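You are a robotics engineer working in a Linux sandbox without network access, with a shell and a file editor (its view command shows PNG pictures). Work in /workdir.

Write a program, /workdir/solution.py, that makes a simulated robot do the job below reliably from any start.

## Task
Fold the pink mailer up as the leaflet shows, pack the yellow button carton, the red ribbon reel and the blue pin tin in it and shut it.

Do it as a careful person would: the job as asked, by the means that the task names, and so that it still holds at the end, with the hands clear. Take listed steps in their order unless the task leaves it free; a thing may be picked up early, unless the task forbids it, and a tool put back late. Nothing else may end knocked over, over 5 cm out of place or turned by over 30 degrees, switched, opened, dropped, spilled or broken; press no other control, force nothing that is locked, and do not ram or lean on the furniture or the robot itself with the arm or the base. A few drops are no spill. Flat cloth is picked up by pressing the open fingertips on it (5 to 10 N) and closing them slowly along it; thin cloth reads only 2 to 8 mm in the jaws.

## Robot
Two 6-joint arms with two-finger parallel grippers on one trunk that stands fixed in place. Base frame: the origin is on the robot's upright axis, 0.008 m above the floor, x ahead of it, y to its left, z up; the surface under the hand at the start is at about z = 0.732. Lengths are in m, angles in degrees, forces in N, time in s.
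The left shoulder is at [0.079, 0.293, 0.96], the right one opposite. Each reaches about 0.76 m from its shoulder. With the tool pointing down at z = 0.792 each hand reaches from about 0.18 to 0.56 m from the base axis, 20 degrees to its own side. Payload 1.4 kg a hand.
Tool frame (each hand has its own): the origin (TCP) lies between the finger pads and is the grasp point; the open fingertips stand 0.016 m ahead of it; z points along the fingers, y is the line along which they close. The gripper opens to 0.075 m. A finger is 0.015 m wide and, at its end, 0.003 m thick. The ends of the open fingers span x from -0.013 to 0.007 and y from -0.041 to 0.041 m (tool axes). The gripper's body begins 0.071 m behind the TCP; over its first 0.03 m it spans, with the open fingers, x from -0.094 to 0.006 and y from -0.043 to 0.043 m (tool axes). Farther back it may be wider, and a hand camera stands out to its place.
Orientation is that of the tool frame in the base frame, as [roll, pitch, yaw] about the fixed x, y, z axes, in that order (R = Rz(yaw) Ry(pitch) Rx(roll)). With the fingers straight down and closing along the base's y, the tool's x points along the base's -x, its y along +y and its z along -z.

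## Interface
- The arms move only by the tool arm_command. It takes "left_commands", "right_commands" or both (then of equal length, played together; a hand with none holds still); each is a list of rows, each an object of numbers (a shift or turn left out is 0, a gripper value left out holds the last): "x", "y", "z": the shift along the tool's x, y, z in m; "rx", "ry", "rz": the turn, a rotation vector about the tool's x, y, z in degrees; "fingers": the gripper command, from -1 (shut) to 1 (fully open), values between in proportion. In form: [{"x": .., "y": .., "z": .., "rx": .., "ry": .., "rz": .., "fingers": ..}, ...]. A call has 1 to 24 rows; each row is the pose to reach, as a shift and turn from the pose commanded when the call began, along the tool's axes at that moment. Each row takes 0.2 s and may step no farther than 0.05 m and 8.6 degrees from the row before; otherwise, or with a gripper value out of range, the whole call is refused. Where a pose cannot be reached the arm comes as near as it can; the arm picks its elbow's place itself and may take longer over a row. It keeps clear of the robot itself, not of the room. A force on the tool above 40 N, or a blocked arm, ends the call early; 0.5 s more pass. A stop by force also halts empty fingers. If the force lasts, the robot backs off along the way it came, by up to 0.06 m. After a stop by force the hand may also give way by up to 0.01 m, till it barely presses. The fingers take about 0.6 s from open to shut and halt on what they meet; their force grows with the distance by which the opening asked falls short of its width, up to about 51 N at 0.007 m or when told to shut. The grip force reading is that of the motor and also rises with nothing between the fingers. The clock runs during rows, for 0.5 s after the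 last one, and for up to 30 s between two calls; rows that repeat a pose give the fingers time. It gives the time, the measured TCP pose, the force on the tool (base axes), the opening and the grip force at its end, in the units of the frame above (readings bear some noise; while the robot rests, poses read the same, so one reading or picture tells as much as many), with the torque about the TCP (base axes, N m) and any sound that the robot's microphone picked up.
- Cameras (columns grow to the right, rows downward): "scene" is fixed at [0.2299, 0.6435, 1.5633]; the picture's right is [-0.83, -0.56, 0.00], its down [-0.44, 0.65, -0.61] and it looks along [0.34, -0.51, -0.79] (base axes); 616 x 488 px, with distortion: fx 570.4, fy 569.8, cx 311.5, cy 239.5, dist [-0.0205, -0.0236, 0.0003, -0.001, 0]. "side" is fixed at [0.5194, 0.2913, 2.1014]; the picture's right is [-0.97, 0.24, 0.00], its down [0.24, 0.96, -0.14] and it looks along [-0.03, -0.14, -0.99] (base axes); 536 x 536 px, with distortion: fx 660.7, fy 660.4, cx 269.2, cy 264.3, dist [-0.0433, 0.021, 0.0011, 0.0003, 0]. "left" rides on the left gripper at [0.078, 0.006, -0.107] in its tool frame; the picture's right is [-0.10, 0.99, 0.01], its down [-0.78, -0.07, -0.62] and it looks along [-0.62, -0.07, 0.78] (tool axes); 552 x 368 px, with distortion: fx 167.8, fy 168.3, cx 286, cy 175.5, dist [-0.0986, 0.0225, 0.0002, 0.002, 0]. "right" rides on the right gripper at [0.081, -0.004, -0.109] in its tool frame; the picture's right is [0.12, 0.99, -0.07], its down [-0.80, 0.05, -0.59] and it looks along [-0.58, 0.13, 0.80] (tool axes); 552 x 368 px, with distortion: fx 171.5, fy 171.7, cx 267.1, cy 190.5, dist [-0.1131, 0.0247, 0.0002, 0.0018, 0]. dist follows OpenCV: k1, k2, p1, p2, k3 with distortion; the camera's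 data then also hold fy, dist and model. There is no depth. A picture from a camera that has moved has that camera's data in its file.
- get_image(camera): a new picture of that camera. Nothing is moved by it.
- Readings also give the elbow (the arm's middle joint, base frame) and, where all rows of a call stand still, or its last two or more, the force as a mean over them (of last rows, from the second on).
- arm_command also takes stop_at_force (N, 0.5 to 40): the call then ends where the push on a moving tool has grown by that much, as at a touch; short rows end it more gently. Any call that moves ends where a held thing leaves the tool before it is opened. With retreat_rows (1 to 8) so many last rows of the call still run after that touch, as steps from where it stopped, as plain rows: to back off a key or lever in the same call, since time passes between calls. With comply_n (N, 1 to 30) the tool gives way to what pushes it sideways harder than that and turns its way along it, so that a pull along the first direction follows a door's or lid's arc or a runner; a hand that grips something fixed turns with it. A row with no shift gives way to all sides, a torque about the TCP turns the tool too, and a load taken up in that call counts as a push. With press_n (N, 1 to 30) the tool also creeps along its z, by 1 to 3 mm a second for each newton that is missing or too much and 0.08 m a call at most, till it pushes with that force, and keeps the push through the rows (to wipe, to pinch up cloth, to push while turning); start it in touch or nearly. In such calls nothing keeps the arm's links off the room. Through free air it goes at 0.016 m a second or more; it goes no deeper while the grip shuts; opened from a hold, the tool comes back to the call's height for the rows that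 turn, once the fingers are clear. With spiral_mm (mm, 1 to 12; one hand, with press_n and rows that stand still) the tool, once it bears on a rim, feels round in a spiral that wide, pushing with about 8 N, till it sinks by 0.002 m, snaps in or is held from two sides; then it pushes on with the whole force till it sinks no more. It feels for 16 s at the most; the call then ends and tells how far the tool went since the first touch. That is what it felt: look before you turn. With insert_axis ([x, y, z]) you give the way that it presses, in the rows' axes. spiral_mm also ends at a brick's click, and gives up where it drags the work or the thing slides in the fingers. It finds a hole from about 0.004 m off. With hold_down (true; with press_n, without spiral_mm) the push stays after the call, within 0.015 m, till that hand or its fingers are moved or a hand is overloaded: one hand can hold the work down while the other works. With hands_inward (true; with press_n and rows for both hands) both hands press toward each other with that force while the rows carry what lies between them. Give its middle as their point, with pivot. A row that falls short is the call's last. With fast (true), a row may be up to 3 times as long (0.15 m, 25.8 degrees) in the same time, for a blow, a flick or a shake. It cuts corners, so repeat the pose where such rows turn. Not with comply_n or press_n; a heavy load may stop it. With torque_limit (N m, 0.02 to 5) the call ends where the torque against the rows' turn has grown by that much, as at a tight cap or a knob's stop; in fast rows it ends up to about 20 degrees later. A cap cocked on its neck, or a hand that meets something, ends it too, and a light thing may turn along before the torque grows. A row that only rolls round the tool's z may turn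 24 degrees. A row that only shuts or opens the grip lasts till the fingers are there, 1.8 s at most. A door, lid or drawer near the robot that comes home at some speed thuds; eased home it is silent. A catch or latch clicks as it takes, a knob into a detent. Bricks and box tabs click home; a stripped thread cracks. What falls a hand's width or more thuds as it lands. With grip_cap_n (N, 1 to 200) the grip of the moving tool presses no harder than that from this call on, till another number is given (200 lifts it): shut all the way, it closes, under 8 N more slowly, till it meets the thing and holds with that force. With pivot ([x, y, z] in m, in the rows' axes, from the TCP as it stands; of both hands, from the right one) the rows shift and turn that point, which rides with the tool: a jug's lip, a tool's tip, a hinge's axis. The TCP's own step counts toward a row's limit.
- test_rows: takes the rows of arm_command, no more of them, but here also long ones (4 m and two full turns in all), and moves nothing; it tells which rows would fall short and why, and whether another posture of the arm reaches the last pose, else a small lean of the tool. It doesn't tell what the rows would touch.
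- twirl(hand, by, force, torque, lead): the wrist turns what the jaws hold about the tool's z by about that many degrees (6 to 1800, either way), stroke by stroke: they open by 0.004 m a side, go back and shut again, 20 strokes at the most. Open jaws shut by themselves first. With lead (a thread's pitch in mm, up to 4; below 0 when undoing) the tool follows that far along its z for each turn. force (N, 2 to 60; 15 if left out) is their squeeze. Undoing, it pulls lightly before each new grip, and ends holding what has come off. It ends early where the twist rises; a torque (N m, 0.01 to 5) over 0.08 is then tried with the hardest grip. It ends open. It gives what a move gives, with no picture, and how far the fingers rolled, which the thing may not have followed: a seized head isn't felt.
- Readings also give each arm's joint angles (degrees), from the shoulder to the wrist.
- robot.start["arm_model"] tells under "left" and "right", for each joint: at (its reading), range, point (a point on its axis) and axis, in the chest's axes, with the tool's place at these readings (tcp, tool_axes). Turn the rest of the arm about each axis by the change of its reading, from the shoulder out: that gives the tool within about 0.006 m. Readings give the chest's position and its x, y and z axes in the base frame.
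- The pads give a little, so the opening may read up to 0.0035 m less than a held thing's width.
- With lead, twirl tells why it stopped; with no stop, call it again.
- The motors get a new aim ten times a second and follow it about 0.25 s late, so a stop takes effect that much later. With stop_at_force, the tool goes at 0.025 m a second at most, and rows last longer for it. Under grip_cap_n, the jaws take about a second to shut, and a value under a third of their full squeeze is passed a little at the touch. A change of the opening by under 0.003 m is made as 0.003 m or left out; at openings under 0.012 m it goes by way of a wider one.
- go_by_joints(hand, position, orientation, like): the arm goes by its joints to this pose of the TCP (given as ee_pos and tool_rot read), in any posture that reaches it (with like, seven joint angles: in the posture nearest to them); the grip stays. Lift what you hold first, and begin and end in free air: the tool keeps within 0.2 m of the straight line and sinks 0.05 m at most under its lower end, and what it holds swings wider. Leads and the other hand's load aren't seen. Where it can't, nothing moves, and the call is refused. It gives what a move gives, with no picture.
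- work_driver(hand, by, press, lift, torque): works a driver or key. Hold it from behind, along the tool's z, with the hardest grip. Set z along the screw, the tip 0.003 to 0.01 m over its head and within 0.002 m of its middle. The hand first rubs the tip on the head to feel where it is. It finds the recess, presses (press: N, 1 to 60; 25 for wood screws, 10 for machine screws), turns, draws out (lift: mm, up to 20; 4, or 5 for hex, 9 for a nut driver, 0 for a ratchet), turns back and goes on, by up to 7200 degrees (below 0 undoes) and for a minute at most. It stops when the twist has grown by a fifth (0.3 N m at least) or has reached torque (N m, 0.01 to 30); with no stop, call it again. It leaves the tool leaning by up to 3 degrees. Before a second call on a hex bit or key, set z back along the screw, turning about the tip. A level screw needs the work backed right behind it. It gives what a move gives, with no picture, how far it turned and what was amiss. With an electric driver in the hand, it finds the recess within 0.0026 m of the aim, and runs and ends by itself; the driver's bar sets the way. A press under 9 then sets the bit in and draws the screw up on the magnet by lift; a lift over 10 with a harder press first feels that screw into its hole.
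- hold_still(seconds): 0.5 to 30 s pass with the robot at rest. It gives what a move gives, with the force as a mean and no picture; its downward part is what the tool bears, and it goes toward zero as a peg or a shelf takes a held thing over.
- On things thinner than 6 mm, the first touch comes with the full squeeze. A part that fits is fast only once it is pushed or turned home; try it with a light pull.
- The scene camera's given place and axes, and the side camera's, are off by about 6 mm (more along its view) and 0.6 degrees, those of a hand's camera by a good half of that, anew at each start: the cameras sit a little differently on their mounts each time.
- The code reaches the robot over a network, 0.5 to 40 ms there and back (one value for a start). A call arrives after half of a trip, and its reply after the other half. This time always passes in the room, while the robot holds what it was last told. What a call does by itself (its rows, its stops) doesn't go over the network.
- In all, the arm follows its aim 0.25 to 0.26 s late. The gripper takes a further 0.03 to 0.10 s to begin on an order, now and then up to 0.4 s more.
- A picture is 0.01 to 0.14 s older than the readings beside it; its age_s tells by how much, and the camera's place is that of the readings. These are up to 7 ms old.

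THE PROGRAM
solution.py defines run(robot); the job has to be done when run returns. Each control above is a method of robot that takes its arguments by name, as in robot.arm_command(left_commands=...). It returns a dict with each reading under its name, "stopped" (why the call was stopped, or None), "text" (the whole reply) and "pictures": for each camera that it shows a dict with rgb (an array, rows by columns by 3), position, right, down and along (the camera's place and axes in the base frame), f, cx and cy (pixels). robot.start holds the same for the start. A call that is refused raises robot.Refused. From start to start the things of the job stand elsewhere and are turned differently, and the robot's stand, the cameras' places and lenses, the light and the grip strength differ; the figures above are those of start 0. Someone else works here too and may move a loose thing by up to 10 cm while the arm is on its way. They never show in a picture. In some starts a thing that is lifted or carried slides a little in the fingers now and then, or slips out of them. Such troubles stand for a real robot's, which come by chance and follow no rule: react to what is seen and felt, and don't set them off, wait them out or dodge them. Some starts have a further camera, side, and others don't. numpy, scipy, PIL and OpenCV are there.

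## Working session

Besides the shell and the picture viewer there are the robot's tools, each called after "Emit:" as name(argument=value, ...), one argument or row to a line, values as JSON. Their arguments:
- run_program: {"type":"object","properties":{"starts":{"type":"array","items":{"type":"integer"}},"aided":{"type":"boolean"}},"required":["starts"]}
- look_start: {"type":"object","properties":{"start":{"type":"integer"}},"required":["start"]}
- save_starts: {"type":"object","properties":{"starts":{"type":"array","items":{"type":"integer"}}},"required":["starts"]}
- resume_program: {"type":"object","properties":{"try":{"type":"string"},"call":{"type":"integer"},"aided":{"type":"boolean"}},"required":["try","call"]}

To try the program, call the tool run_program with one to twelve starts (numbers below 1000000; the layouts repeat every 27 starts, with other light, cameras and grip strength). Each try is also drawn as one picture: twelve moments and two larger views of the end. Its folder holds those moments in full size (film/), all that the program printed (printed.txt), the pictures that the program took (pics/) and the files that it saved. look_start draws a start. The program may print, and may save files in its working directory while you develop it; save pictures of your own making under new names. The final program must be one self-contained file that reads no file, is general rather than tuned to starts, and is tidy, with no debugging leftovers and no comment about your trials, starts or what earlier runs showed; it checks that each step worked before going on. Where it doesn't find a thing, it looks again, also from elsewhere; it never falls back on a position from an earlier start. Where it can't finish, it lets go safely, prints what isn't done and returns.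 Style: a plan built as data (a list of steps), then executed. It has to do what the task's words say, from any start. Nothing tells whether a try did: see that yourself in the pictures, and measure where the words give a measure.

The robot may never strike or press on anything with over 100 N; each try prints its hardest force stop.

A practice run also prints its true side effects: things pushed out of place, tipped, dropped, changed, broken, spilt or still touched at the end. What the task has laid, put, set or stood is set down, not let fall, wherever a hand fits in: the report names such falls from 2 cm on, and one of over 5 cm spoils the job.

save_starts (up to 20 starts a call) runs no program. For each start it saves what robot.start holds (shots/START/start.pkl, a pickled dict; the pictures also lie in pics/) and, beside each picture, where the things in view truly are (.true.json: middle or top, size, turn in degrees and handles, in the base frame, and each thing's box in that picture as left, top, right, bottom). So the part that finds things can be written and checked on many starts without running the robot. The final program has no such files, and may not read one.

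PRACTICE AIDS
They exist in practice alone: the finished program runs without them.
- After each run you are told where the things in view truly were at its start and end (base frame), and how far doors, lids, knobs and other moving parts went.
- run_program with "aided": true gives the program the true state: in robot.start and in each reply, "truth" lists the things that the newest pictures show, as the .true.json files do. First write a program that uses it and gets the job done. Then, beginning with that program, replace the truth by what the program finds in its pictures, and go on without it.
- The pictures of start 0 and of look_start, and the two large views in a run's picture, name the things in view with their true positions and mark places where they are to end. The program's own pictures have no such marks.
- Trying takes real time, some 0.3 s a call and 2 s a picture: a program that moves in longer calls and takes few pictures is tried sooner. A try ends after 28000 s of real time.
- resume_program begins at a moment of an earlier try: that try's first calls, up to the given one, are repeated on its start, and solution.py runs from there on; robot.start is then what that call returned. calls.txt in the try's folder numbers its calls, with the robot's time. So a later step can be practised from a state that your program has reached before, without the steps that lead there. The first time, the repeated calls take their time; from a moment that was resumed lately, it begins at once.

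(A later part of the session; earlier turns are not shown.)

```bash
cd /workdir && wc -l src/*.py && cat solution.py && cat src/a_geometry.py src/b_arm.py
```

```text
   62 src/a_geometry.py
  142 src/b_arm.py
  113 src/c_mailer.py
  215 src/d_vision.py
  200 src/e_hand.py
   86 src/f_job.py
  159 src/g_survey.py
  242 src/h_walls.py
  101 src/hooks.py
  202 src/i_packing.py
  114 src/j_lid.py
   87 src/z_plan.py
 1723 total
import sys; sys.path[:0]=['/workdir/src']
import hooks
def run(robot): hooks.main(robot,override=True,tries=2)
"""Folds the pink mailer, packs the carton, the reel and the tin in it and shuts it.

Lengths are in millimetres and angles in degrees. Hand poses are written in the mailer's own
frame: u toward the lid, v to the left, w up, from the middle of its base. They are given for
the left hand and mirrored for the right one.
"""
from contextlib import suppress
from dataclasses import dataclass, field, replace
from itertools import product

import cv2
import numpy as np
from numpy import interp
from numpy.linalg import norm
from scipy.spatial.transform import Rotation

X, Y, Z = np.eye(3)
HANDS = ('left', 'right')
OTHER = {'left': 'right', 'right': 'left'}


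class Trouble(Exception):
    """A step did not go as it should."""


# ---------------------------------------------------------------- geometry

def unit(v):
    return v / (norm(v, axis=-1, keepdims=True) + 1e-12)


def dot(a, b):
    return (a * b).sum(-1)


def cross(a, b):
    return a[..., [1, 2, 0]] * b[..., [2, 0, 1]] - a[..., [2, 0, 1]] * b[..., [1, 2, 0]]


def rotation(vector):
    return cv2.Rodrigues(np.radians(np.asarray(vector, float)))[0]


def rot(axis, angle):
    return rotation(axis * angle)


def turn(matrix):
    """The rotation vector of a matrix."""
    sine = (matrix - matrix.T)[[2, 0, 1], [1, 2, 0]] / 2
    return unit(sine) * np.degrees(np.arctan2(norm(sine), (np.trace(matrix) - 1) / 2))


def jacobian(function, x, step=1e-3):
    y = function(x)
    return y, np.stack([(function(x + step * e) - y) / step for e in np.eye(len(x))], -1)


def pose_of(picture):
    """A camera's axes and place as its own data give them."""
    left, _, right = np.linalg.svd(np.stack([picture[k] for k in ('right', 'down', 'along')], 1))
    return left @ right, 1000 * np.array(picture['position'])
from a_geometry import *


# ---------------------------------------------------------------- one arm

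JOINTS = [0, 1, 3, 4, 5, 6]                            # the readings of the six joints that move
TIP = 16                                               # from the TCP to the fingertips
STIFFNESS = np.radians([80, 80, 80, 10, 10, 10])       # N m for each degree that a joint lags
FRICTION = np.array([.48, .48, .5, 1.05, 1.05, .78])   # lag of a joint that bears nothing
BINDING = np.array([0, .135, .13, .22, .1, 0])         # more lag, for each N m that it bears
DROOP = np.array([0, .033, .027, .06, .2, 0])          # sag, for each N m that it bears
MASSES = np.array([1.3, .9, .46, .36, .6])
MIDDLE = np.array([380, 100, 820])

# How an arm differs from its readings: name -> (the likeliest values, their spread).
ERRORS = {
    'zeros': ([0] * 6, [1, 1, 1, 3, 3, 3]),
    'play': ([-.2, -.06, -.05, -.08, -.16, -.05], [.05] * 6),
    'shift': ([0] * 3, [20] * 3),
    'tilt': ([0, -.7, 0], [.5, .5, 1.5]),
    'links': ([0] * 7, [6, 2, 2, 2, 2, 2, 2]),
    'warp': ([0] * 9, [.01] * 9),
    'camera turn': ([0] * 3, [.4] * 3),
    'camera shift': ([0] * 3, [3, 3, 4])}


def tool_pose(reply, side):
    roll, pitch, yaw = reply[f'{side}_tool_rot']
    return 1000 * np.array(reply[f'{side}_ee_pos']), rot(Z, yaw) @ rot(Y, pitch) @ rot(X, roll)


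class Arm:
    """Where the fingertips and the hand's camera are for given joint angles, and the reverse."""

    def __init__(self, start, side):
        model = {key: np.array(value) for key, value in start['arm_model'][side].items()}
        chest, centre = np.array(start['chest axes']), np.array(start['chest position'])
        self.home, self.limits = model['at'][JOINTS], model['range'][JOINTS].T
        self.pivots = 1000 * (model['point'][JOINTS] @ chest + centre)
        self.spindles = unit(model['axis'][JOINTS] @ chest)
        self.skews = cross(np.eye(3), self.spindles[:, None])
        place, self.home_axes = tool_pose(start, side)
        self.home_tip = 1000 * (model['tcp'] @ chest + centre) + TIP * self.home_axes[:, 2]
        axes, eye = pose_of(start['pictures'][side])
        self.mount = self.home_axes.T @ axes, (eye - place) @ self.home_axes - TIP * Z
        self.errors = {name: np.array(likely, float) for name, (likely, _) in ERRORS.items()}

    def chain(self, angles):
        """Fingertips, tool axes, and the joints' pivots and spindles, as the robot reckons them."""
        swing = np.radians(angles - self.home)[:, None, None]
        turns = np.eye(3) + np.sin(swing) * self.skews + (1 - np.cos(swing)) * self.skews @ self.skews
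        axes, shift, pivots, spindles = np.eye(3), 0, np.empty((6, 3)), np.empty((6, 3))
        for i in range(6):
            pivots[i], spindles[i] = axes @ self.pivots[i] + shift, axes @ self.spindles[i]
            axes = axes @ turns[i]
            shift = pivots[i] - axes @ self.pivots[i]
        return axes @ self.home_tip + shift, axes @ self.home_axes, pivots, spindles

    def true(self, angles):
        """The same, with the fingertips and the tool axes where they truly are."""
        errors = self.errors
        tip, axes, pivots, spindles = self.chain(angles + errors['zeros'])
        links = np.vstack([unit(np.diff(pivots, axis=0)), spindles[[1, 4]]])
        tip, tilt = tip - MIDDLE, rotation(errors['tilt'])
        tip = tip + errors['links'] @ links + tip @ errors['warp'].reshape(3, 3)
        return tilt @ tip + MIDDLE + errors['shift'], tilt @ axes, pivots + errors['shift'], spindles

    def camera(self, angles):
        tip, axes, _, _ = self.true(angles)
        return (axes @ rotation(self.errors['camera turn']) @ self.mount[0],
                tip + axes @ (self.mount[1] + self.errors['camera shift']))

    def calibrate(self, sights):
        """Fits the errors to sights of (readings, way of running, camera axes and place, weights)."""
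        likely, spread = (np.concatenate(part) for part in zip(*ERRORS.values()))
        ends = np.cumsum([len(values) for values in self.errors.values()])

        def misses(x):
            self.errors = dict(zip(ERRORS, np.split(likely + spread * x, ends)))
            result = [x]
            for readings, running, axes, eye, weights in sights:
                own_axes, own_eye = self.camera(readings + self.errors['play'] * running)
                result.append(weights @ np.r_[turn(own_axes @ axes.T), own_eye - eye])
            return np.concatenate(result)

        x = (np.concatenate(list(self.errors.values())) - likely) / spread
        trust = 1
        for _ in range(3):
            miss, slope = jacobian(misses, x)
            x = x - np.linalg.solve(slope.T * trust @ slope, slope.T * trust @ miss)
            left = (misses(x)[len(x):].reshape(-1, 6) ** 2).mean(1)
            trust = np.r_[np.ones(len(x)), np.repeat(1 / (1 + left / 6), 6)]
        return np.sqrt(np.median(left))

    def solve(self, tip, axes, angles):
        """Joint angles for a pose, and the miss. At a joint's limit the hand's lean gives way."""
        low, high = self.limits[0] + (6, 6, 25, 6, 6, 6), self.limits[1] - 6
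        angles = np.clip(angles, low, high)
        for _ in range(50):
            own_tip, own_axes, pivots, spindles = self.true(angles)
            miss = np.r_[tip - own_tip, 20 * np.radians(turn(axes @ own_axes.T))]
            slope = np.hstack([cross(spindles, own_tip - pivots), 20 * spindles])
            for _ in range(3):
                damping = (1 + .1 * miss @ miss) * np.eye(6)
                step = np.degrees(np.linalg.solve(slope @ slope.T + damping, slope @ miss))
                stuck = (angles <= low) & (step < 0) | (angles >= high) & (step > 0)
                if not stuck.any():
                    break
                slope[stuck] = 0
            angles = np.clip(angles + step * 25 / max(abs(step).max(), 25), low, high)
            if abs(step).max() < .05:
                break
        return angles, norm(miss)

    def lead(self, angles, running):
        """How far the joints must be sent past their aim to make up for friction and weight."""
        _, axes, pivots, spindles = self.chain(angles)
        centres = np.vstack([(pivots[1:5] + pivots[2:]) / 2, pivots[5] + 40 * axes[:, 2]])
        levers = dot(cross(Z, centres - pivots[:, None]), spindles[:, None])
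        borne = np.triu(levers, -1) @ MASSES * 9.81e-3
        return running * (FRICTION + BINDING * abs(borne) - self.errors['play']) - DROOP * borne

    def rods(self, angles, gap):
        """The arm's shape, a rod to a row: start, end, radius. The first two are the camera."""
        tip, axes, pivots, spindles = self.true(angles)
        hand = [((0, 0, -138), (85, 0, -138), 6), ((88, 0, -135), (88, 0, -133), 22),
                ((-44, 0, -117), (-44, 0, -200), 31), ((-88, -37, -93), (-88, 37, -93), 6)]
        hand += [((x, -28, -104), (x, 28, -104), 20) for x in (-12, -44, -76)]
        hand += [((0, sign * (gap / 2 + 2), -3), (x, sign * (gap / 2 + y), -87), 3)
                 for sign in (-1, 1) for x, y in ((3, 3), (0, 15), (-20, 12), (-40, 9), (-60, 6))]
        wrist, elbow = pivots[4], pivots[2]
        arm = [(wrist - 40 * spindles[4], wrist + 30 * spindles[4], 35),
               (pivots[3], wrist + 20 * spindles[4], 33), (elbow, pivots[3], 35), (pivots[1], elbow, 48)]
        return np.array([(*tip + axes @ a, *tip + axes @ b, radius) for a, b, radius in hand]
                        + [(*a, *b, radius) for a, b, radius in arm])


def clearance(rods, balls):
    """The least distance between rods and balls (rows of centre and radius)."""
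    offsets, span = balls[:, None, :3] - rods[:, :3], rods[:, 3:6] - rods[:, :3]
    offsets -= np.clip(dot(offsets, span) / dot(span, span), 0, 1)[..., None] * span
    return (norm(offsets, axis=-1) - rods[:, 6] - balls[:, 3:]).min()
```

```bash
cd /workdir && cat src/c_mailer.py src/d_vision.py
```

```text
from b_arm import *


# ---------------------------------------------------------------- the mailer

HALF_CARD = 1.5


def die_cut():
    """name -> (parent, point on the crease, crease axis, outline), all on the flat blank."""
    def both(half):
        return half + [(u, -v) for u, v in reversed(half)]

    panels = {
        'base': (None, 0 * X, Z, both([(-59, 93.3), (59, 93.3)])),
        'front': ('base', -59 * X, Y,
                  both([(-59, 90), (-121.3, 90), (-121.3, 10.5), (-113.8, 7.5), (-110.6, 1)])),
        'back': ('base', 59 * X, -Y, both([(59, 90), (122.2, 90)])),
        'lid': ('back', 122.2 * X, -Y, both([(122.2, 82), (236.8, 82)])),
        'tuck': ('lid', 236.8 * X, -Y,
                 both([(236.8, 77), (273, 76.6), (282.5, 73.3), (289.8, 66.5), (293.2, 57)]))}
    for side, sign in zip(HANDS, (1, -1)):
        for name, parent, outline in (
                ('front ear', 'front', [(-62.5, 90), (-62.5, 139.5), (-66, 143), (-103.6, 143),
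                                        (-117.7, 118), (-119.3, 90)]),
                ('back ear', 'back', [(62.5, 90), (62.5, 139.5), (66, 143), (104.5, 143),
                                      (118.5, 118), (120.3, 90)]),
                ('outer', 'base', [(-60.5, 93.3), (-60.5, 156.4), (60.5, 156.4), (60.5, 93.3)]),
                ('top', f'{side} outer', [(-56, 156.4), (-56, 163), (56, 163), (56, 156.4)]),
                ('inner', f'{side} top', [(-56, 163), (-53.4, 222.7), (53.4, 222.7), (56, 163)]),
                ('wing', 'lid', [(125, 82), (127, 92), (133.5, 103.3), (147, 118), (172.6, 134.6),
                                 (211.6, 134.6), (229.8, 82)])):
            panels[f'{side} {name}'] = (parent, sign * outline[0][1] * Y, sign * X,
                                        [(u, sign * v) for u, v in outline])
    return panels


class Blank:
    """The panels' shapes: which panel lies where, points along their edges and inside them."""

    def __init__(self):
        panels = die_cut()
        self.names = list(panels)
        self.creases = [(self.names.index(parent), point, axis)
                        for parent, point, axis, _ in panels.values() if parent]
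        self.carries = np.eye(len(panels), dtype=bool)
        for i, (parent, _, _) in enumerate(self.creases, 1):
            self.carries[:, i] |= self.carries[:, parent]
        self.chart = np.full((1280, 1280), 255, np.uint8)
        edges = []
        for i, (_, _, _, outline) in enumerate(panels.values()):
            cv2.fillPoly(self.chart, [np.int32(np.round(2 * np.array(outline))) + 640], i)
            corners = np.c_[outline, np.zeros(len(outline))]
            sides = np.roll(corners, -1, 0) - corners
            up = unit(cross(corners, sides).sum(0))
            for corner, side in zip(corners, sides):
                count = int(norm(side) / 4)
                edges += [(i, corner + (k + .5) / count * side, cross(unit(side), up))
                          for k in range(count)]
        panel, point, normal = map(np.array, zip(*edges))
        plain = (abs(point[:, 1]) < 222) | (abs(abs(point[:, 0]) - 31) > 15)
        self.panel, self.point, self.normal = panel[plain], point[plain], normal[plain]
        self.cut = self.panel_at(self.point + 1.5 * self.normal) == 255
        grid = np.array(list(product(range(-110, 290, 20), range(-210, 220, 20), [0.])))
        self.inside = grid[self.panel_at(grid) < 255]

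    def panel_at(self, points):
        cells = np.clip(2 * points[..., :2] + 640.5, 0, 1279).astype(int)
        return self.chart[cells[..., 1], cells[..., 0]]


BLANK = Blank()


@dataclass
class Mailer:
    """Where the mailer is, and how far each crease is folded."""
    origin: np.ndarray
    yaw: float
    folds: dict = field(default_factory=lambda: dict.fromkeys(BLANK.names[1:], 0.))

    def folded(self, folds):
        return replace(self, folds={**self.folds, **folds})

    def frames(self):
        """For each panel, the turn and the shift that take it from the flat blank to the room."""
        turns, shifts = [rot(Z, self.yaw)], [self.origin]
        for (parent, point, axis), angle in zip(BLANK.creases, self.folds.values()):
            turns.append(turns[parent] @ rot(axis, angle))
            shifts.append(shifts[parent] + (turns[parent] - turns[-1]) @ point)
        return np.array(turns), np.array(shifts)

    def place(self, panels, points):
        turns, shifts = self.frames()
        return dot(turns[panels], points[:, None]) + shifts[panels]

    def holds(self, point):
        return (abs((point - self.origin) @ rot(Z, self.yaw)) < (59, 90, 63)).all()

    def balls(self):
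        points = np.vstack([BLANK.inside, (BLANK.point - 2 * BLANK.normal)[BLANK.cut][::3]])
        panels = np.r_[BLANK.panel_at(BLANK.inside), BLANK.panel[BLANK.cut][::3]]
        return np.c_[self.place(panels, points), np.full(len(points), 2)]

    def first_hit(self, eye, points, limit=np.inf):
        """The panel seen from the eye toward each point (limit 1: before it); -1 where there is none."""
        turns, shifts = self.frames()
        start = (eye - shifts)[:, None] @ turns
        rays = (points - eye) @ turns
        reach = (HALF_CARD * np.sign(start[..., 2]) - start[..., 2]) / (rays[..., 2] + 1e-9)
        hit = BLANK.panel_at(start + reach[..., None] * rays) == np.arange(len(turns))[:, None]
        hit &= (reach > 0) & (reach < limit)
        return np.where(hit.any(0), np.where(hit, reach, np.inf).argmin(0), -1)
from c_mailer import *


# ---------------------------------------------------------------- seeing the mailer

def ramp(value, low, high):
    return np.clip((value - low) / (high - low), 0, 1)


def pinkness(colour):
    red, blue = colour[..., 0], colour[..., 1]
    return ramp(red, .07, .15) * ramp(red, .85, .7) * ramp(blue, -.22, -.12)


def greyness(colour):
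    return ramp(abs(colour[..., :2]).max(-1), .16, .1)


class View:
    """One picture, with the camera's pose and the rods of the arms that may be in its way.

    Colours are kept as log red/green, log blue/green and a little of the log brightness.
    slack is how far the pose may be off (degrees, millimetres).
    """

    def __init__(self, picture, pose, slack, rods, cast=0):
        self.picture, self.pose, self.slack, self.rods, self.cast = picture, pose, slack, rods, cast
        self.axes, self.eye = pose
        red, green, blue = cv2.split(np.log(
            cv2.GaussianBlur(np.float32(picture['rgb']), (0, 0), .6) + 8))
        self.colour = np.float32(np.dstack([red - green, blue - green, .35 * red]) - cast)

    def project(self, points):
        lens = self.picture
        k1, k2, p1, p2, k3 = lens.get('dist', [0] * 5)
        x, y, depth = np.moveaxis((points - self.eye) @ self.axes, -1, 0)
        x, y = x / np.maximum(depth, 1), y / np.maximum(depth, 1)
        r = np.minimum(x * x + y * y, 9)
        gain = 1 + r * (k1 + r * (k2 + r * k3))
        column = lens['f'] * (x * gain + 2 * p1 * x * y + p2 * (r + 2 * x * x))
        row = lens.get('fy', lens['f']) * (y * gain + p1 * (r + 2 * y * y) + 2 * p2 * x * y)
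        sound = (depth > 10) & (r < 9) & (1 + r * (3 * k1 + 5 * k2 * r) > .2)
        return np.where(sound[..., None], np.stack([column, row], -1) + (lens['cx'], lens['cy']), -999)

    def shows(self, pixels):
        return ((pixels > 4) & (pixels < np.array(self.colour.shape[1::-1]) - 5)).all(-1)

    def sample(self, pixels):
        if not pixels.size:
            return np.zeros(pixels.shape[:-1] + (3,))
        return cv2.remap(self.colour, np.float32(pixels), None, cv2.INTER_LINEAR,
                         borderMode=cv2.BORDER_REPLICATE)

    def colours(self, points):
        """The colour toward each point, and whether the point is in plain sight."""
        pixels = self.project(points)
        return self.sample(pixels[None])[0], self.shows(pixels) & ~self.hidden(points)

    def hidden(self, points):
        """Which points lie behind an arm, or close beside it."""
        start, end, radius = self.rods[:, :3], self.rods[:, 3:6], self.rods[:, 6] + 6
        rays = (points - self.eye)[:, None]
        along = unit(rays)
        offset, span = start - self.eye, end - start
        flat = span - dot(span, along)[..., None] * along
        nearest = offset + np.clip(-dot(offset, flat) / (dot(flat, flat) + 1e-9), 0, 1)[..., None] * span
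        depth = np.clip(dot(nearest, along), 0, norm(rays, axis=-1))
        return (norm(nearest - depth[..., None] * along, axis=-1) < radius).any(1)


class Edges:
    """The points on the mailer's edges that a view should show."""

    def __init__(self, view, mailer, among=slice(None)):
        panel, flat, cut = BLANK.panel[among], BLANK.point[among], BLANK.cut[among]
        turns, shifts = (part[panel] for part in mailer.frames())
        point, out = dot(turns, flat[:, None]) + shifts, dot(turns, BLANK.normal[among, None])
        face, ray = turns[..., 2], unit(point - view.eye)
        lift = -HALF_CARD * np.sign(dot(face, ray)) * np.where(cut & (dot(out, ray) < 0), .4, 1)
        flat, point = flat + lift[:, None] * Z, point + lift[:, None] * face
        across = unit(cross(ray, cross(face, out)))
        across *= np.sign(dot(across, out))[:, None]
        pixel = view.project(point)
        tangent = view.project(point + cross(face, out)) - pixel
        normal = unit(tangent[:, ::-1] * (1, -1))
        scale = dot(view.project(point + across) - pixel, normal)
        normal, scale = normal * np.sign(scale)[:, None], abs(scale) + 1e-6
        behind = mailer.first_hit(view.eye, point + across * (2 + 3 / scale)[:, None])
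        keep = view.shows(pixel) & (mailer.first_hit(view.eye, point - 2 * out) == panel)
        crease = abs(dot(mailer.frames()[0][behind, :, 2], face)) < .85
        keep &= (abs(dot(face, ray)) > .12) & (cut | crease | (behind < 0))
        keep[keep] = ~view.hidden(point[keep])
        self.view, self.panel, self.flat, self.pixel = view, panel[keep], flat[keep], pixel[keep]
        self.normal, self.scale, self.outline = normal[keep], scale[keep], behind[keep] < 0
        self.weight = np.minimum(norm(tangent[keep], axis=1), 1)

    def search(self, reach):
        """Where the picture has each edge, within so many pixels, and how clearly (0 to 1)."""
        steps = np.arange(-2 * reach - 6, 2 * reach + 7) / 2
        colour = self.view.sample(self.pixel[:, None] + steps[:, None] * self.normal[:, None])
        pink, steps = pinkness(colour), steps[5:-5]
        change = norm(colour[:, 6:-4] - colour[:, 4:-6], axis=-1)
        score = change * pink[:, 1:-9] * (1 - self.outline[:, None] * pink[:, 10:])
        best = 1 + (score * (1 - .5 * (steps / (reach + 1)) ** 2))[:, 1:-1].argmax(1)
        rows = np.arange(len(best))
        before, at, after = (change[rows, best + k] for k in (-1, 0, 1))
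        fine = np.clip((after - before) / np.maximum(2 * at - before - after, 1e-6), -2, 2) / 4
        return steps[best] + fine, ramp(score[rows, best], .015, .06)


def fit(mailer, views, slack, reaches):
    """Lays the model's edges on those in the views, and moves the cameras within their slack.

    slack: how far x, y, yaw and each fold may be off. Gives the mailer, the share of its outline
    that is borne out, and how firmly the pictures fix the last camera's pose.
    """
    slack = np.r_[slack, np.repeat([view.slack for view in views], 3)]
    moved = np.zeros(len(slack))
    for view in views:
        view.axes, view.eye = view.pose
    for reach in reaches:
        found = []
        for view in views:
            edges = Edges(view, mailer)
            pixels = int(np.ceil(max(2, reach * np.median(np.r_[edges.scale, .5]))))
            offset, clear = edges.search(pixels)
            weight = clear * edges.weight * np.where(edges.outline, 1, .4 * (reach <= 4))
            found.append((edges, edges.pixel + offset[:, None] * edges.normal, clear, weight, pixels))
        for _ in range(2):
            firm, pull, borne, whole = np.zeros((len(slack),) * 2), np.zeros(len(slack)), 0, 20
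            for i, (edges, seen, clear, weight, pixels) in enumerate(found):
                miss, slope = edge_slopes(mailer, edges, seen)
                rows = np.zeros((len(miss), len(slack)))
                own = slope.shape[1] - 6
                rows[:, np.r_[:own, own + 6 * i:own + 6 * i + 6]] = slope
                weight = .5 * weight / (1 + (miss / (.4 + pixels / 5)) ** 2)
                firm, pull = firm + rows.T * weight @ rows, pull + rows.T @ (weight * miss)
                borne += (edges.weight * edges.outline) @ ((abs(miss) < 2) & (clear > .3))
                whole += edges.weight @ edges.outline
            step = np.linalg.solve(firm * np.outer(slack, slack) + np.eye(len(slack)), pull * slack - moved)
            moved, step = moved + step, step * slack
            folds = {name: angle + more for (name, angle), more in zip(mailer.folds.items(), step[3:])}
            mailer = Mailer(mailer.origin + (*step[:2], 0), mailer.yaw + step[2], folds)
            for view, change in zip(views, step[own:].reshape(-1, 6)):
                view.axes, view.eye = rotation(change[:3]) @ view.axes, view.eye + change[3:]
    return mailer, borne / whole, firm[-6:, -6:]


def edge_slopes(mailer, edges, seen):
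    """How far each edge is from where it is seen, and how it moves with the mailer and the camera."""
    view, (turns, shifts) = edges.view, mailer.frames()
    point = mailer.place(edges.panel, edges.flat)
    pixel = view.project(point)
    slope = np.stack([dot(view.project(point + .1 * e) - pixel, edges.normal) * 10 for e in (X, Y, Z)], 1)
    slope *= view.shows(pixel)[:, None]

    def about(pivot):
        return np.radians(cross(point - pivot, slope))

    folds = [about(turns[i] @ pivot + shifts[i]) @ turns[i] @ axis * BLANK.carries[i, edges.panel]
             for i, (_, pivot, axis) in enumerate(BLANK.creases, 1)]
    return dot(seen - pixel, edges.normal), np.column_stack(
        [slope[:, :2], about(mailer.origin)[:, 2], *folds, -about(view.eye), -slope])


def scan_folds(mailer, views, angles):
    """The mailer with the named folds at whichever of their angles the views bear out best."""
    trials = [mailer.folded(dict(zip(angles, trial))) for trial in product(*angles.values())]
    moving = BLANK.carries[[BLANK.names.index(name) for name in angles]].any(0)[BLANK.panel]
    swept = np.vstack([trial.place(BLANK.panel[moving][::4], BLANK.point[moving][::4]) for trial in trials])
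    return trials[np.argmax(sum(support(view, trials, swept) for view in views))]


def support(view, trials, swept):
    """How well each trial's pink area and inner edges agree with the view, around some points."""
    rays = swept - view.eye
    ahead = unit(rays.mean(0))
    plane = np.linalg.svd(ahead[None])[2][1:]
    flat = rays @ plane.T / np.maximum(rays @ ahead, 30)[:, None]
    cell = max(1.2 / view.picture['f'], np.sqrt(np.ptp(flat, axis=0).prod() / 5000))
    grid = np.stack(np.meshgrid(*(np.arange(c.min(), c.max() + 3 * cell, cell) - cell for c in flat.T)), -1)
    points = (view.eye + norm(rays.mean(0)) * (ahead + grid @ plane)).reshape(-1, 3)
    colour, plain = (part.reshape(grid.shape[:2] + part.shape[1:]) for part in view.colours(points))
    pink, square = pinkness(colour), np.ones((3, 3))
    step = norm(cv2.morphologyEx(colour, cv2.MORPH_GRADIENT, square), axis=-1)
    other = (1 - pink) * (1 - greyness(colour))
    area = plain * (pink - other - .2 * (1 - pink))
    edge = plain * cv2.erode(1 - other, square) * EDGE * (ramp(step, E0, E1) - E2)
    drawn = np.float32([trial.first_hit(view.eye, points).reshape(pink.shape) for trial in trials])
    area *= cv2.dilate(drawn.min(0), square, iterations=2) < 0
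    return np.array([area[panels >= 0].sum() + edge[cv2.morphologyEx(panels, cv2.MORPH_GRADIENT, square) > 0].sum()
                     for panels in drawn])


EDGE, E0, E1, E2 = 2, .02, .07, .4


def scan_place(mailer, views, reach, swing):
    """The mailer shifted and turned to where it covers the most pink."""
    panel = BLANK.panel[::7]
    shape = replace(mailer, origin=0 * Z, yaw=0).place(panel, (BLANK.point - 5 * BLANK.normal)[::7])
    steps = np.arange(-reach, reach + 1, 12)
    origins = mailer.origin + np.array(list(product(steps, steps, [0])))
    best = []
    for yaw in mailer.yaw + np.arange(-swing, swing + 1, 6):
        points = origins[:, None] + shape @ rot(Z, yaw).T
        score = 0
        for view in views:
            pixels = view.project(points)
            colour = view.sample(pixels)
            cover = np.maximum(pinkness(colour), .6 * greyness(colour))
            score = score + np.where(view.shows(pixels), cover, .6).sum(1)
        best.append((score.max(), yaw, origins[score.argmax()]))
    _, yaw, origin = max(best, key=lambda trial: trial[0])
    return replace(mailer, origin=origin, yaw=yaw)
```

```bash
cd /workdir && cat src/e_hand.py src/f_job.py
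```

```text
from d_vision import *


# ---------------------------------------------------------------- moving a hand

ROW_TIME = .2
ROW_KEYS = ('x', 'y', 'z', 'rx', 'ry', 'rz', 'fingers')
TRUNK = np.array([(x, y, 832, 20) for x in (110, 150) for y in range(-400, 401, 25)])


def leaning(yaw, pitch, lean):
    """Tool axes. At yaw 0 the jaws close along v and the camera is toward the robot; at yaw -90
    it is outward. Pitch tips the wrist toward the robot, lean tips it outward."""
    return rot(Y, -pitch) @ rot(X, -lean) @ rot(Z, yaw) @ np.diag([-1, 1, -1])


@dataclass(eq=False)
class Way:
    """A pose of the fingertips, their gap, and the force (N) and torque (N m) to exert there."""
    place: tuple
    axes: np.ndarray
    gap: float = 0
    force: tuple = (0, 0, 0)
    torque: tuple = (0, 0, 0)

    def but(self, shift=0, **changes):
        return replace(self, place=np.add(self.place, shift), **changes)

    def back(self, distance):
        """Drawn back along the fingers, exerting nothing."""
        return Way(self.place - distance * self.axes[:, 2], self.axes, self.gap)

    def turned(self, by, about):
        return replace(self, place=about + rotation(by) @ (self.place - about), axes=rotation(by) @ self.axes)


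def one_finger(place, axes, gap, toward, force=0 * Z, torque=0 * Z):
    """The pose with one fingertip at the place and the other on the given side of it."""
    half = np.sign(axes[:, 1] @ toward) * axes[:, 1] * gap / 2
    return Way(place + half, axes, gap, force, cross(force, half) / 1000 + torque)


PARK = Way((0, 190, 130), leaning(0, 20, 20))


class Hand(Arm):
    """Drives a soft arm: the joints are sent past their aim by as much as they will lag."""

    def __init__(self, job, side):
        super().__init__(job.robot.start, side)
        self.job, self.side, self.sign = job, side, 1 if side == 'left' else -1
        self.mirror = np.diag([1, self.sign, 1])
        self.sent, self.in_step = tool_pose(job.robot.start, side), True
        self.goal, self.readings, self.gap, self.width = self.home, self.home, 75, 75
        self.running, self.load, self.bias = np.zeros((3, 6))
        self.holding = None

    @property
    def other(self):
        return self.job.hands[OTHER[self.side]]

    @property
    def angles(self):
        return self.readings + self.errors['play'] * self.running

    @property
    def frame(self):
        return rot(Z, self.job.frame.yaw) @ self.mirror

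    def in_room(self, way):
        return self.job.frame.origin + self.frame @ way.place, self.frame @ way.axes @ self.mirror

    def from_room(self, tip, axes, gap=0):
        return Way((tip - self.job.frame.origin) @ self.frame, self.frame.T @ axes @ self.mirror, gap)

    def here(self):
        return self.from_room(*self.true(self.goal)[:2], self.gap)

    def posture(self, way):
        """The joint angles that come nearest to a pose, and by how much they miss it."""
        tip, axes = self.in_room(way)
        starts = (np.r_[self.home[:5], roll] for roll in (0, -90, 90))
        return min((self.solve(tip, axes, start) for start in starts), key=lambda found: found[1])

    def rows(self, track):
        """The command for a track of (joint angles, gap, further angles that bear the load)."""
        start, start_axes = self.sent
        rows = []
        for (goal, self.gap, self.load), (coming, _, _) in zip(track, track[1:] + track[-1:]):
            self.running, self.goal = np.clip(self.running + (goal - self.goal) / .15, -1, 1), goal
            haste = (coming - goal) * (0, 0, 0, .8, .6, .6)
            aim = goal + self.load + self.lead(goal, self.running) + haste
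            tip, axes, _, _ = self.chain(np.clip(aim, *self.limits + [[.5], [-.5]]))
            self.sent = tip - TIP * axes[:, 2], axes
            row = np.r_[(self.sent[0] - start) @ start_axes / 1000, turn(start_axes.T @ axes),
                        np.clip(self.gap / 37.5 - 1, -1, 1)]
            rows.append(dict(zip(ROW_KEYS, row.tolist())))
        return rows

    def reach(self, tip, axes, angles):
        angles, miss = self.solve(tip, axes, angles)
        if miss > 10:
            raise Trouble(f'the {self.side} hand cannot reach that far')
        return angles

    def track(self, ways, speed=50, spin=35, keep=False):
        """Straight lines through the poses. keep: the bias that was learnt goes on."""
        self.bias = self.bias * keep
        (tip, axes, _, _), angles, gap, load = self.true(self.goal), self.goal, self.gap, self.load
        track = []
        for way in ways:
            end, end_axes = self.in_room(way)
            swing = turn(end_axes @ axes.T)
            time = max(norm(end - tip) / speed, norm(swing) / spin, abs(way.gap - gap) / 100)
            shares = np.linspace(0, 1, int(time / ROW_TIME) + 2)[1:]
            path = [angles := self.reach(tip + s * (end - tip), rotation(s * swing) @ axes, angles)
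                    for s in shares]
            _, _, pivots, spindles = self.true(angles)
            moments = cross(end - pivots, self.frame @ way.force) / 1000 + self.sign * self.frame @ way.torque
            end_load = dot(moments, spindles) / STIFFNESS + self.bias
            track += [(step, gap + s * (way.gap - gap), load + s * (end_load - load))
                      for step, s in zip(path, shares)]
            tip, axes, gap, load = end, end_axes, way.gap, end_load
        return track

    def go(self, *ways, grip=None, **how):
        self.job.play({self: self.track(ways, **how)}, grip)

    def swing(self, way):
        """Through free air to a pose, curving round the mailer, the other arm and the trunk."""
        (tip, axes), start = self.in_room(way), self.true(self.goal)[0]
        change = self.reach(tip, axes, self.posture(way)[0]) - self.goal
        rods = self.other.rods(self.other.angles, self.other.width)
        balls = np.vstack([TRUNK, self.job.mailer.balls()] + [
            np.c_[rods[:, :3] * s + rods[:, 3:6] * (1 - s), rods[:, 6]] for s in np.linspace(0, 1, 6)])

        def path(bulge, shares):
            for s in shares:
                angles = self.goal + s * change
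                place = start + s * (tip - start) + np.sin(np.pi * s) * self.frame @ bulge
                yield self.solve(place, self.true(angles)[1], angles)[0]

        def risk(bulge):
            return norm(bulge) + sum(max(0, 25 - clearance(self.rods(angles, way.gap), balls)) ** 2
                                     for angles in path(bulge, np.arange(.1, 1, .115)))

        bulge = 0 * Z if risk(0 * Z) < 50 else min(product((0, -50), (0, 60), (0, 60)), key=risk)
        count = max(*abs(change) / (6, 6, 6, 7, 7, 9), norm(tip - start) / 35) + norm(bulge) / 25 + 3
        shares = (1 - np.cos(np.linspace(0, np.pi, int(count))[1:])) / 2
        self.bias = 0 * self.bias
        self.job.play({self: [(angles, self.gap + s * (way.gap - self.gap), (1 - s) * self.load)
                              for angles, s in zip(path(bulge, shares), shares)]})

    def creep(self, way):
        """Comes to a pose with every joint running one way, and takes out the lag on the way."""
        end = self.reach(*self.in_room(way), self.goal)
        change, run_up = end - self.goal, np.array([.4, .4, .4, .8, .8, .8])
        far = end - np.sign(change) * np.maximum(abs(change), 2.5 * run_up)
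        near = end - np.sign(change) * np.maximum(.35 * abs(change), run_up)
        path = np.r_[np.linspace(self.goal, far, 3)[1:], np.linspace(far, near, 6)[1:]]
        self.job.play({self: [(angles, way.gap, 0 * end) for angles in path]})
        self.bias = np.clip(self.goal - self.angles, -2 * run_up, 2 * run_up)
        self.job.play({self: [(near + s * (end - near), way.gap, s * self.bias) for s in (.25, .5, .75, 1)]})

    def follow(self, ways, limit=12, within=5, grip=None):
        """Goes from pose to pose against a load, leaning in by as much as the fingertips lag."""
        for way in ways:
            for _ in range(4):
                self.go(way, speed=60, keep=True, grip=grip)
                lag, (tip, _, pivots, spindles) = self.goal - self.angles, self.true(self.angles)
                give = np.hstack([cross(spindles, tip - pivots), 50 * spindles]) / 1000 / STIFFNESS[:, None]
                if norm(np.linalg.lstsq(give, self.load + lag, rcond=.02)[0][:3]) > limit:
                    raise Trouble(f'the {self.side} hand is caught on something')
                self.bias = self.bias + .6 * lag
                if norm(self.true(self.goal)[0] - tip) < within:
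                    break
                self.running = np.clip(self.running + lag / .3, -1, 1)

    def press(self, way, force):
        self.go(way, *(way.but(force=-share * force * Z) for share in (.3, .65, 1)))
        self.running = 0 * self.running
        self.job.play({self: [(self.goal, self.gap, self.load)]})

    def park(self):
        if norm(self.here().place - PARK.place) > 15:
            self.swing(PARK)
        if not self.in_step:
            self.job.take(self.job.robot.go_by_joints(
                hand=self.side, position=(self.sent[0] / 1000).tolist(),
                orientation=Rotation.from_matrix(self.sent[1]).as_euler('xyz', degrees=True).tolist()))
            self.in_step = True

    def let_go(self):
        """Stops pushing, opens the jaws if they hold something, backs off and parks."""
        here = self.here()
        free = here.but(gap=min(self.width + 30, 75) if self.width > self.gap + 1 else self.gap)
        self.holding = None
        with suppress(Trouble):
            self.go(here, here, free, free.back(95), speed=100)
        self.park()
from e_hand import *


# ---------------------------------------------------------------- the robot and what it knows

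class Job:
    """Both hands, the cameras, and the mailer as it was last seen."""

    def __init__(self, robot):
        self.robot = robot
        self.hands = {side: Hand(self, side) for side in HANDS}
        self.poses = {name: pose_of(picture) for name, picture in robot.start['pictures'].items()}
        self.casts = dict.fromkeys(self.poses, 0)
        self.mailer = self.frame = self.table = None
        self.loose = set()      # the creases that are broken in and free to swing
        self.clicks = 0

    def take(self, reply):
        for side, hand in self.hands.items():
            hand.readings = np.array(reply[f'{side}_joint angles'])[JOINTS]
            hand.width = 1000 * reply[f'{side}_grip_width']
        self.clicks += str(reply.get('heard')).count('click')
        return reply

    def wait(self, seconds):
        self.take(self.robot.hold_still(seconds=seconds))

    def play(self, tracks, grip=None):
        """Runs the hands' tracks together."""
        count, done = max(map(len, tracks.values())), 0
        tracks = {hand: track + track[-1:] * (count - len(track)) for hand, track in tracks.items()}
        while done < count:
            rows = {f'{hand.side}_commands': hand.rows(track[done:done + 24]) for hand, track in tracks.items()}
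            reply = self.take(self.robot.arm_command(**rows, fast=True, **{'grip_cap_n': grip} if grip else {}))
            stopped = reply['stopped'] or next((key for key in reply if 'out of reach' in key), None)
            if not stopped:
                done += 24
                continue
            for side, hand in self.hands.items():
                hand.sent, hand.in_step = tool_pose(reply, side), False
                tracks.setdefault(hand, [(hand.goal, hand.gap, hand.load)] * count)
            if 'left the tool' not in stopped:
                for hand in tracks:
                    hand.goal, (hand.load, hand.bias) = hand.angles, np.zeros((2, 6))
                raise Trouble(stopped)
            done += int(stopped.split()[3]) - 1

    def view(self, name, slack=None):
        picture = self.robot.get_image(camera=name)['pictures'][name]
        rods = np.vstack([hand.rods(hand.angles, hand.width)[2 * (side == name):]
                          for side, hand in self.hands.items()])
        if name in self.hands:
            pose, usual = self.hands[name].camera(self.hands[name].angles), (.4, 1.2)
        else:
            pose, usual = self.poses[name], (.02, .3)
        return View(picture, pose, slack or usual, rods, self.casts[name])

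    def expect(self, folds):
        self.mailer = self.mailer.folded(folds)
        self.loose |= set(folds)

    def look(self, *scans):
        """Finds the mailer anew. Each scan names folds that are in doubt, with the angles to try."""
        views = [self.view(name) for name in self.poses]
        slack = np.r_[10, 10, 5, [4 * (name in self.loose) for name in self.mailer.folds]]

        def recognise(mailer):
            mailer, quality, _ = fit(mailer, views, slack, (16, 10, 6, 4, 2))
            for scan in scans:
                mailer, quality, _ = fit(scan_folds(mailer, views, scan), views, slack, (10, 6, 4, 2))
            return mailer, quality

        found = recognise(self.mailer)
        if found[1] < .6:
            found = max(found, recognise(scan_place(self.mailer, views, 120, 36)), key=lambda f: f[1])
        if found[1] < .35:
            raise Trouble('the mailer is not in sight')
        self.mailer = self.frame = found[0]
        return views

    def check(self, margin=12):
        """Looks once more just before a touch, in case the mailer has been moved."""
        before = self.frame
        self.look()
        if norm(self.frame.origin - before.origin) + 2 * abs(self.frame.yaw - before.yaw) > margin:
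            raise Trouble('the mailer has been moved')
```

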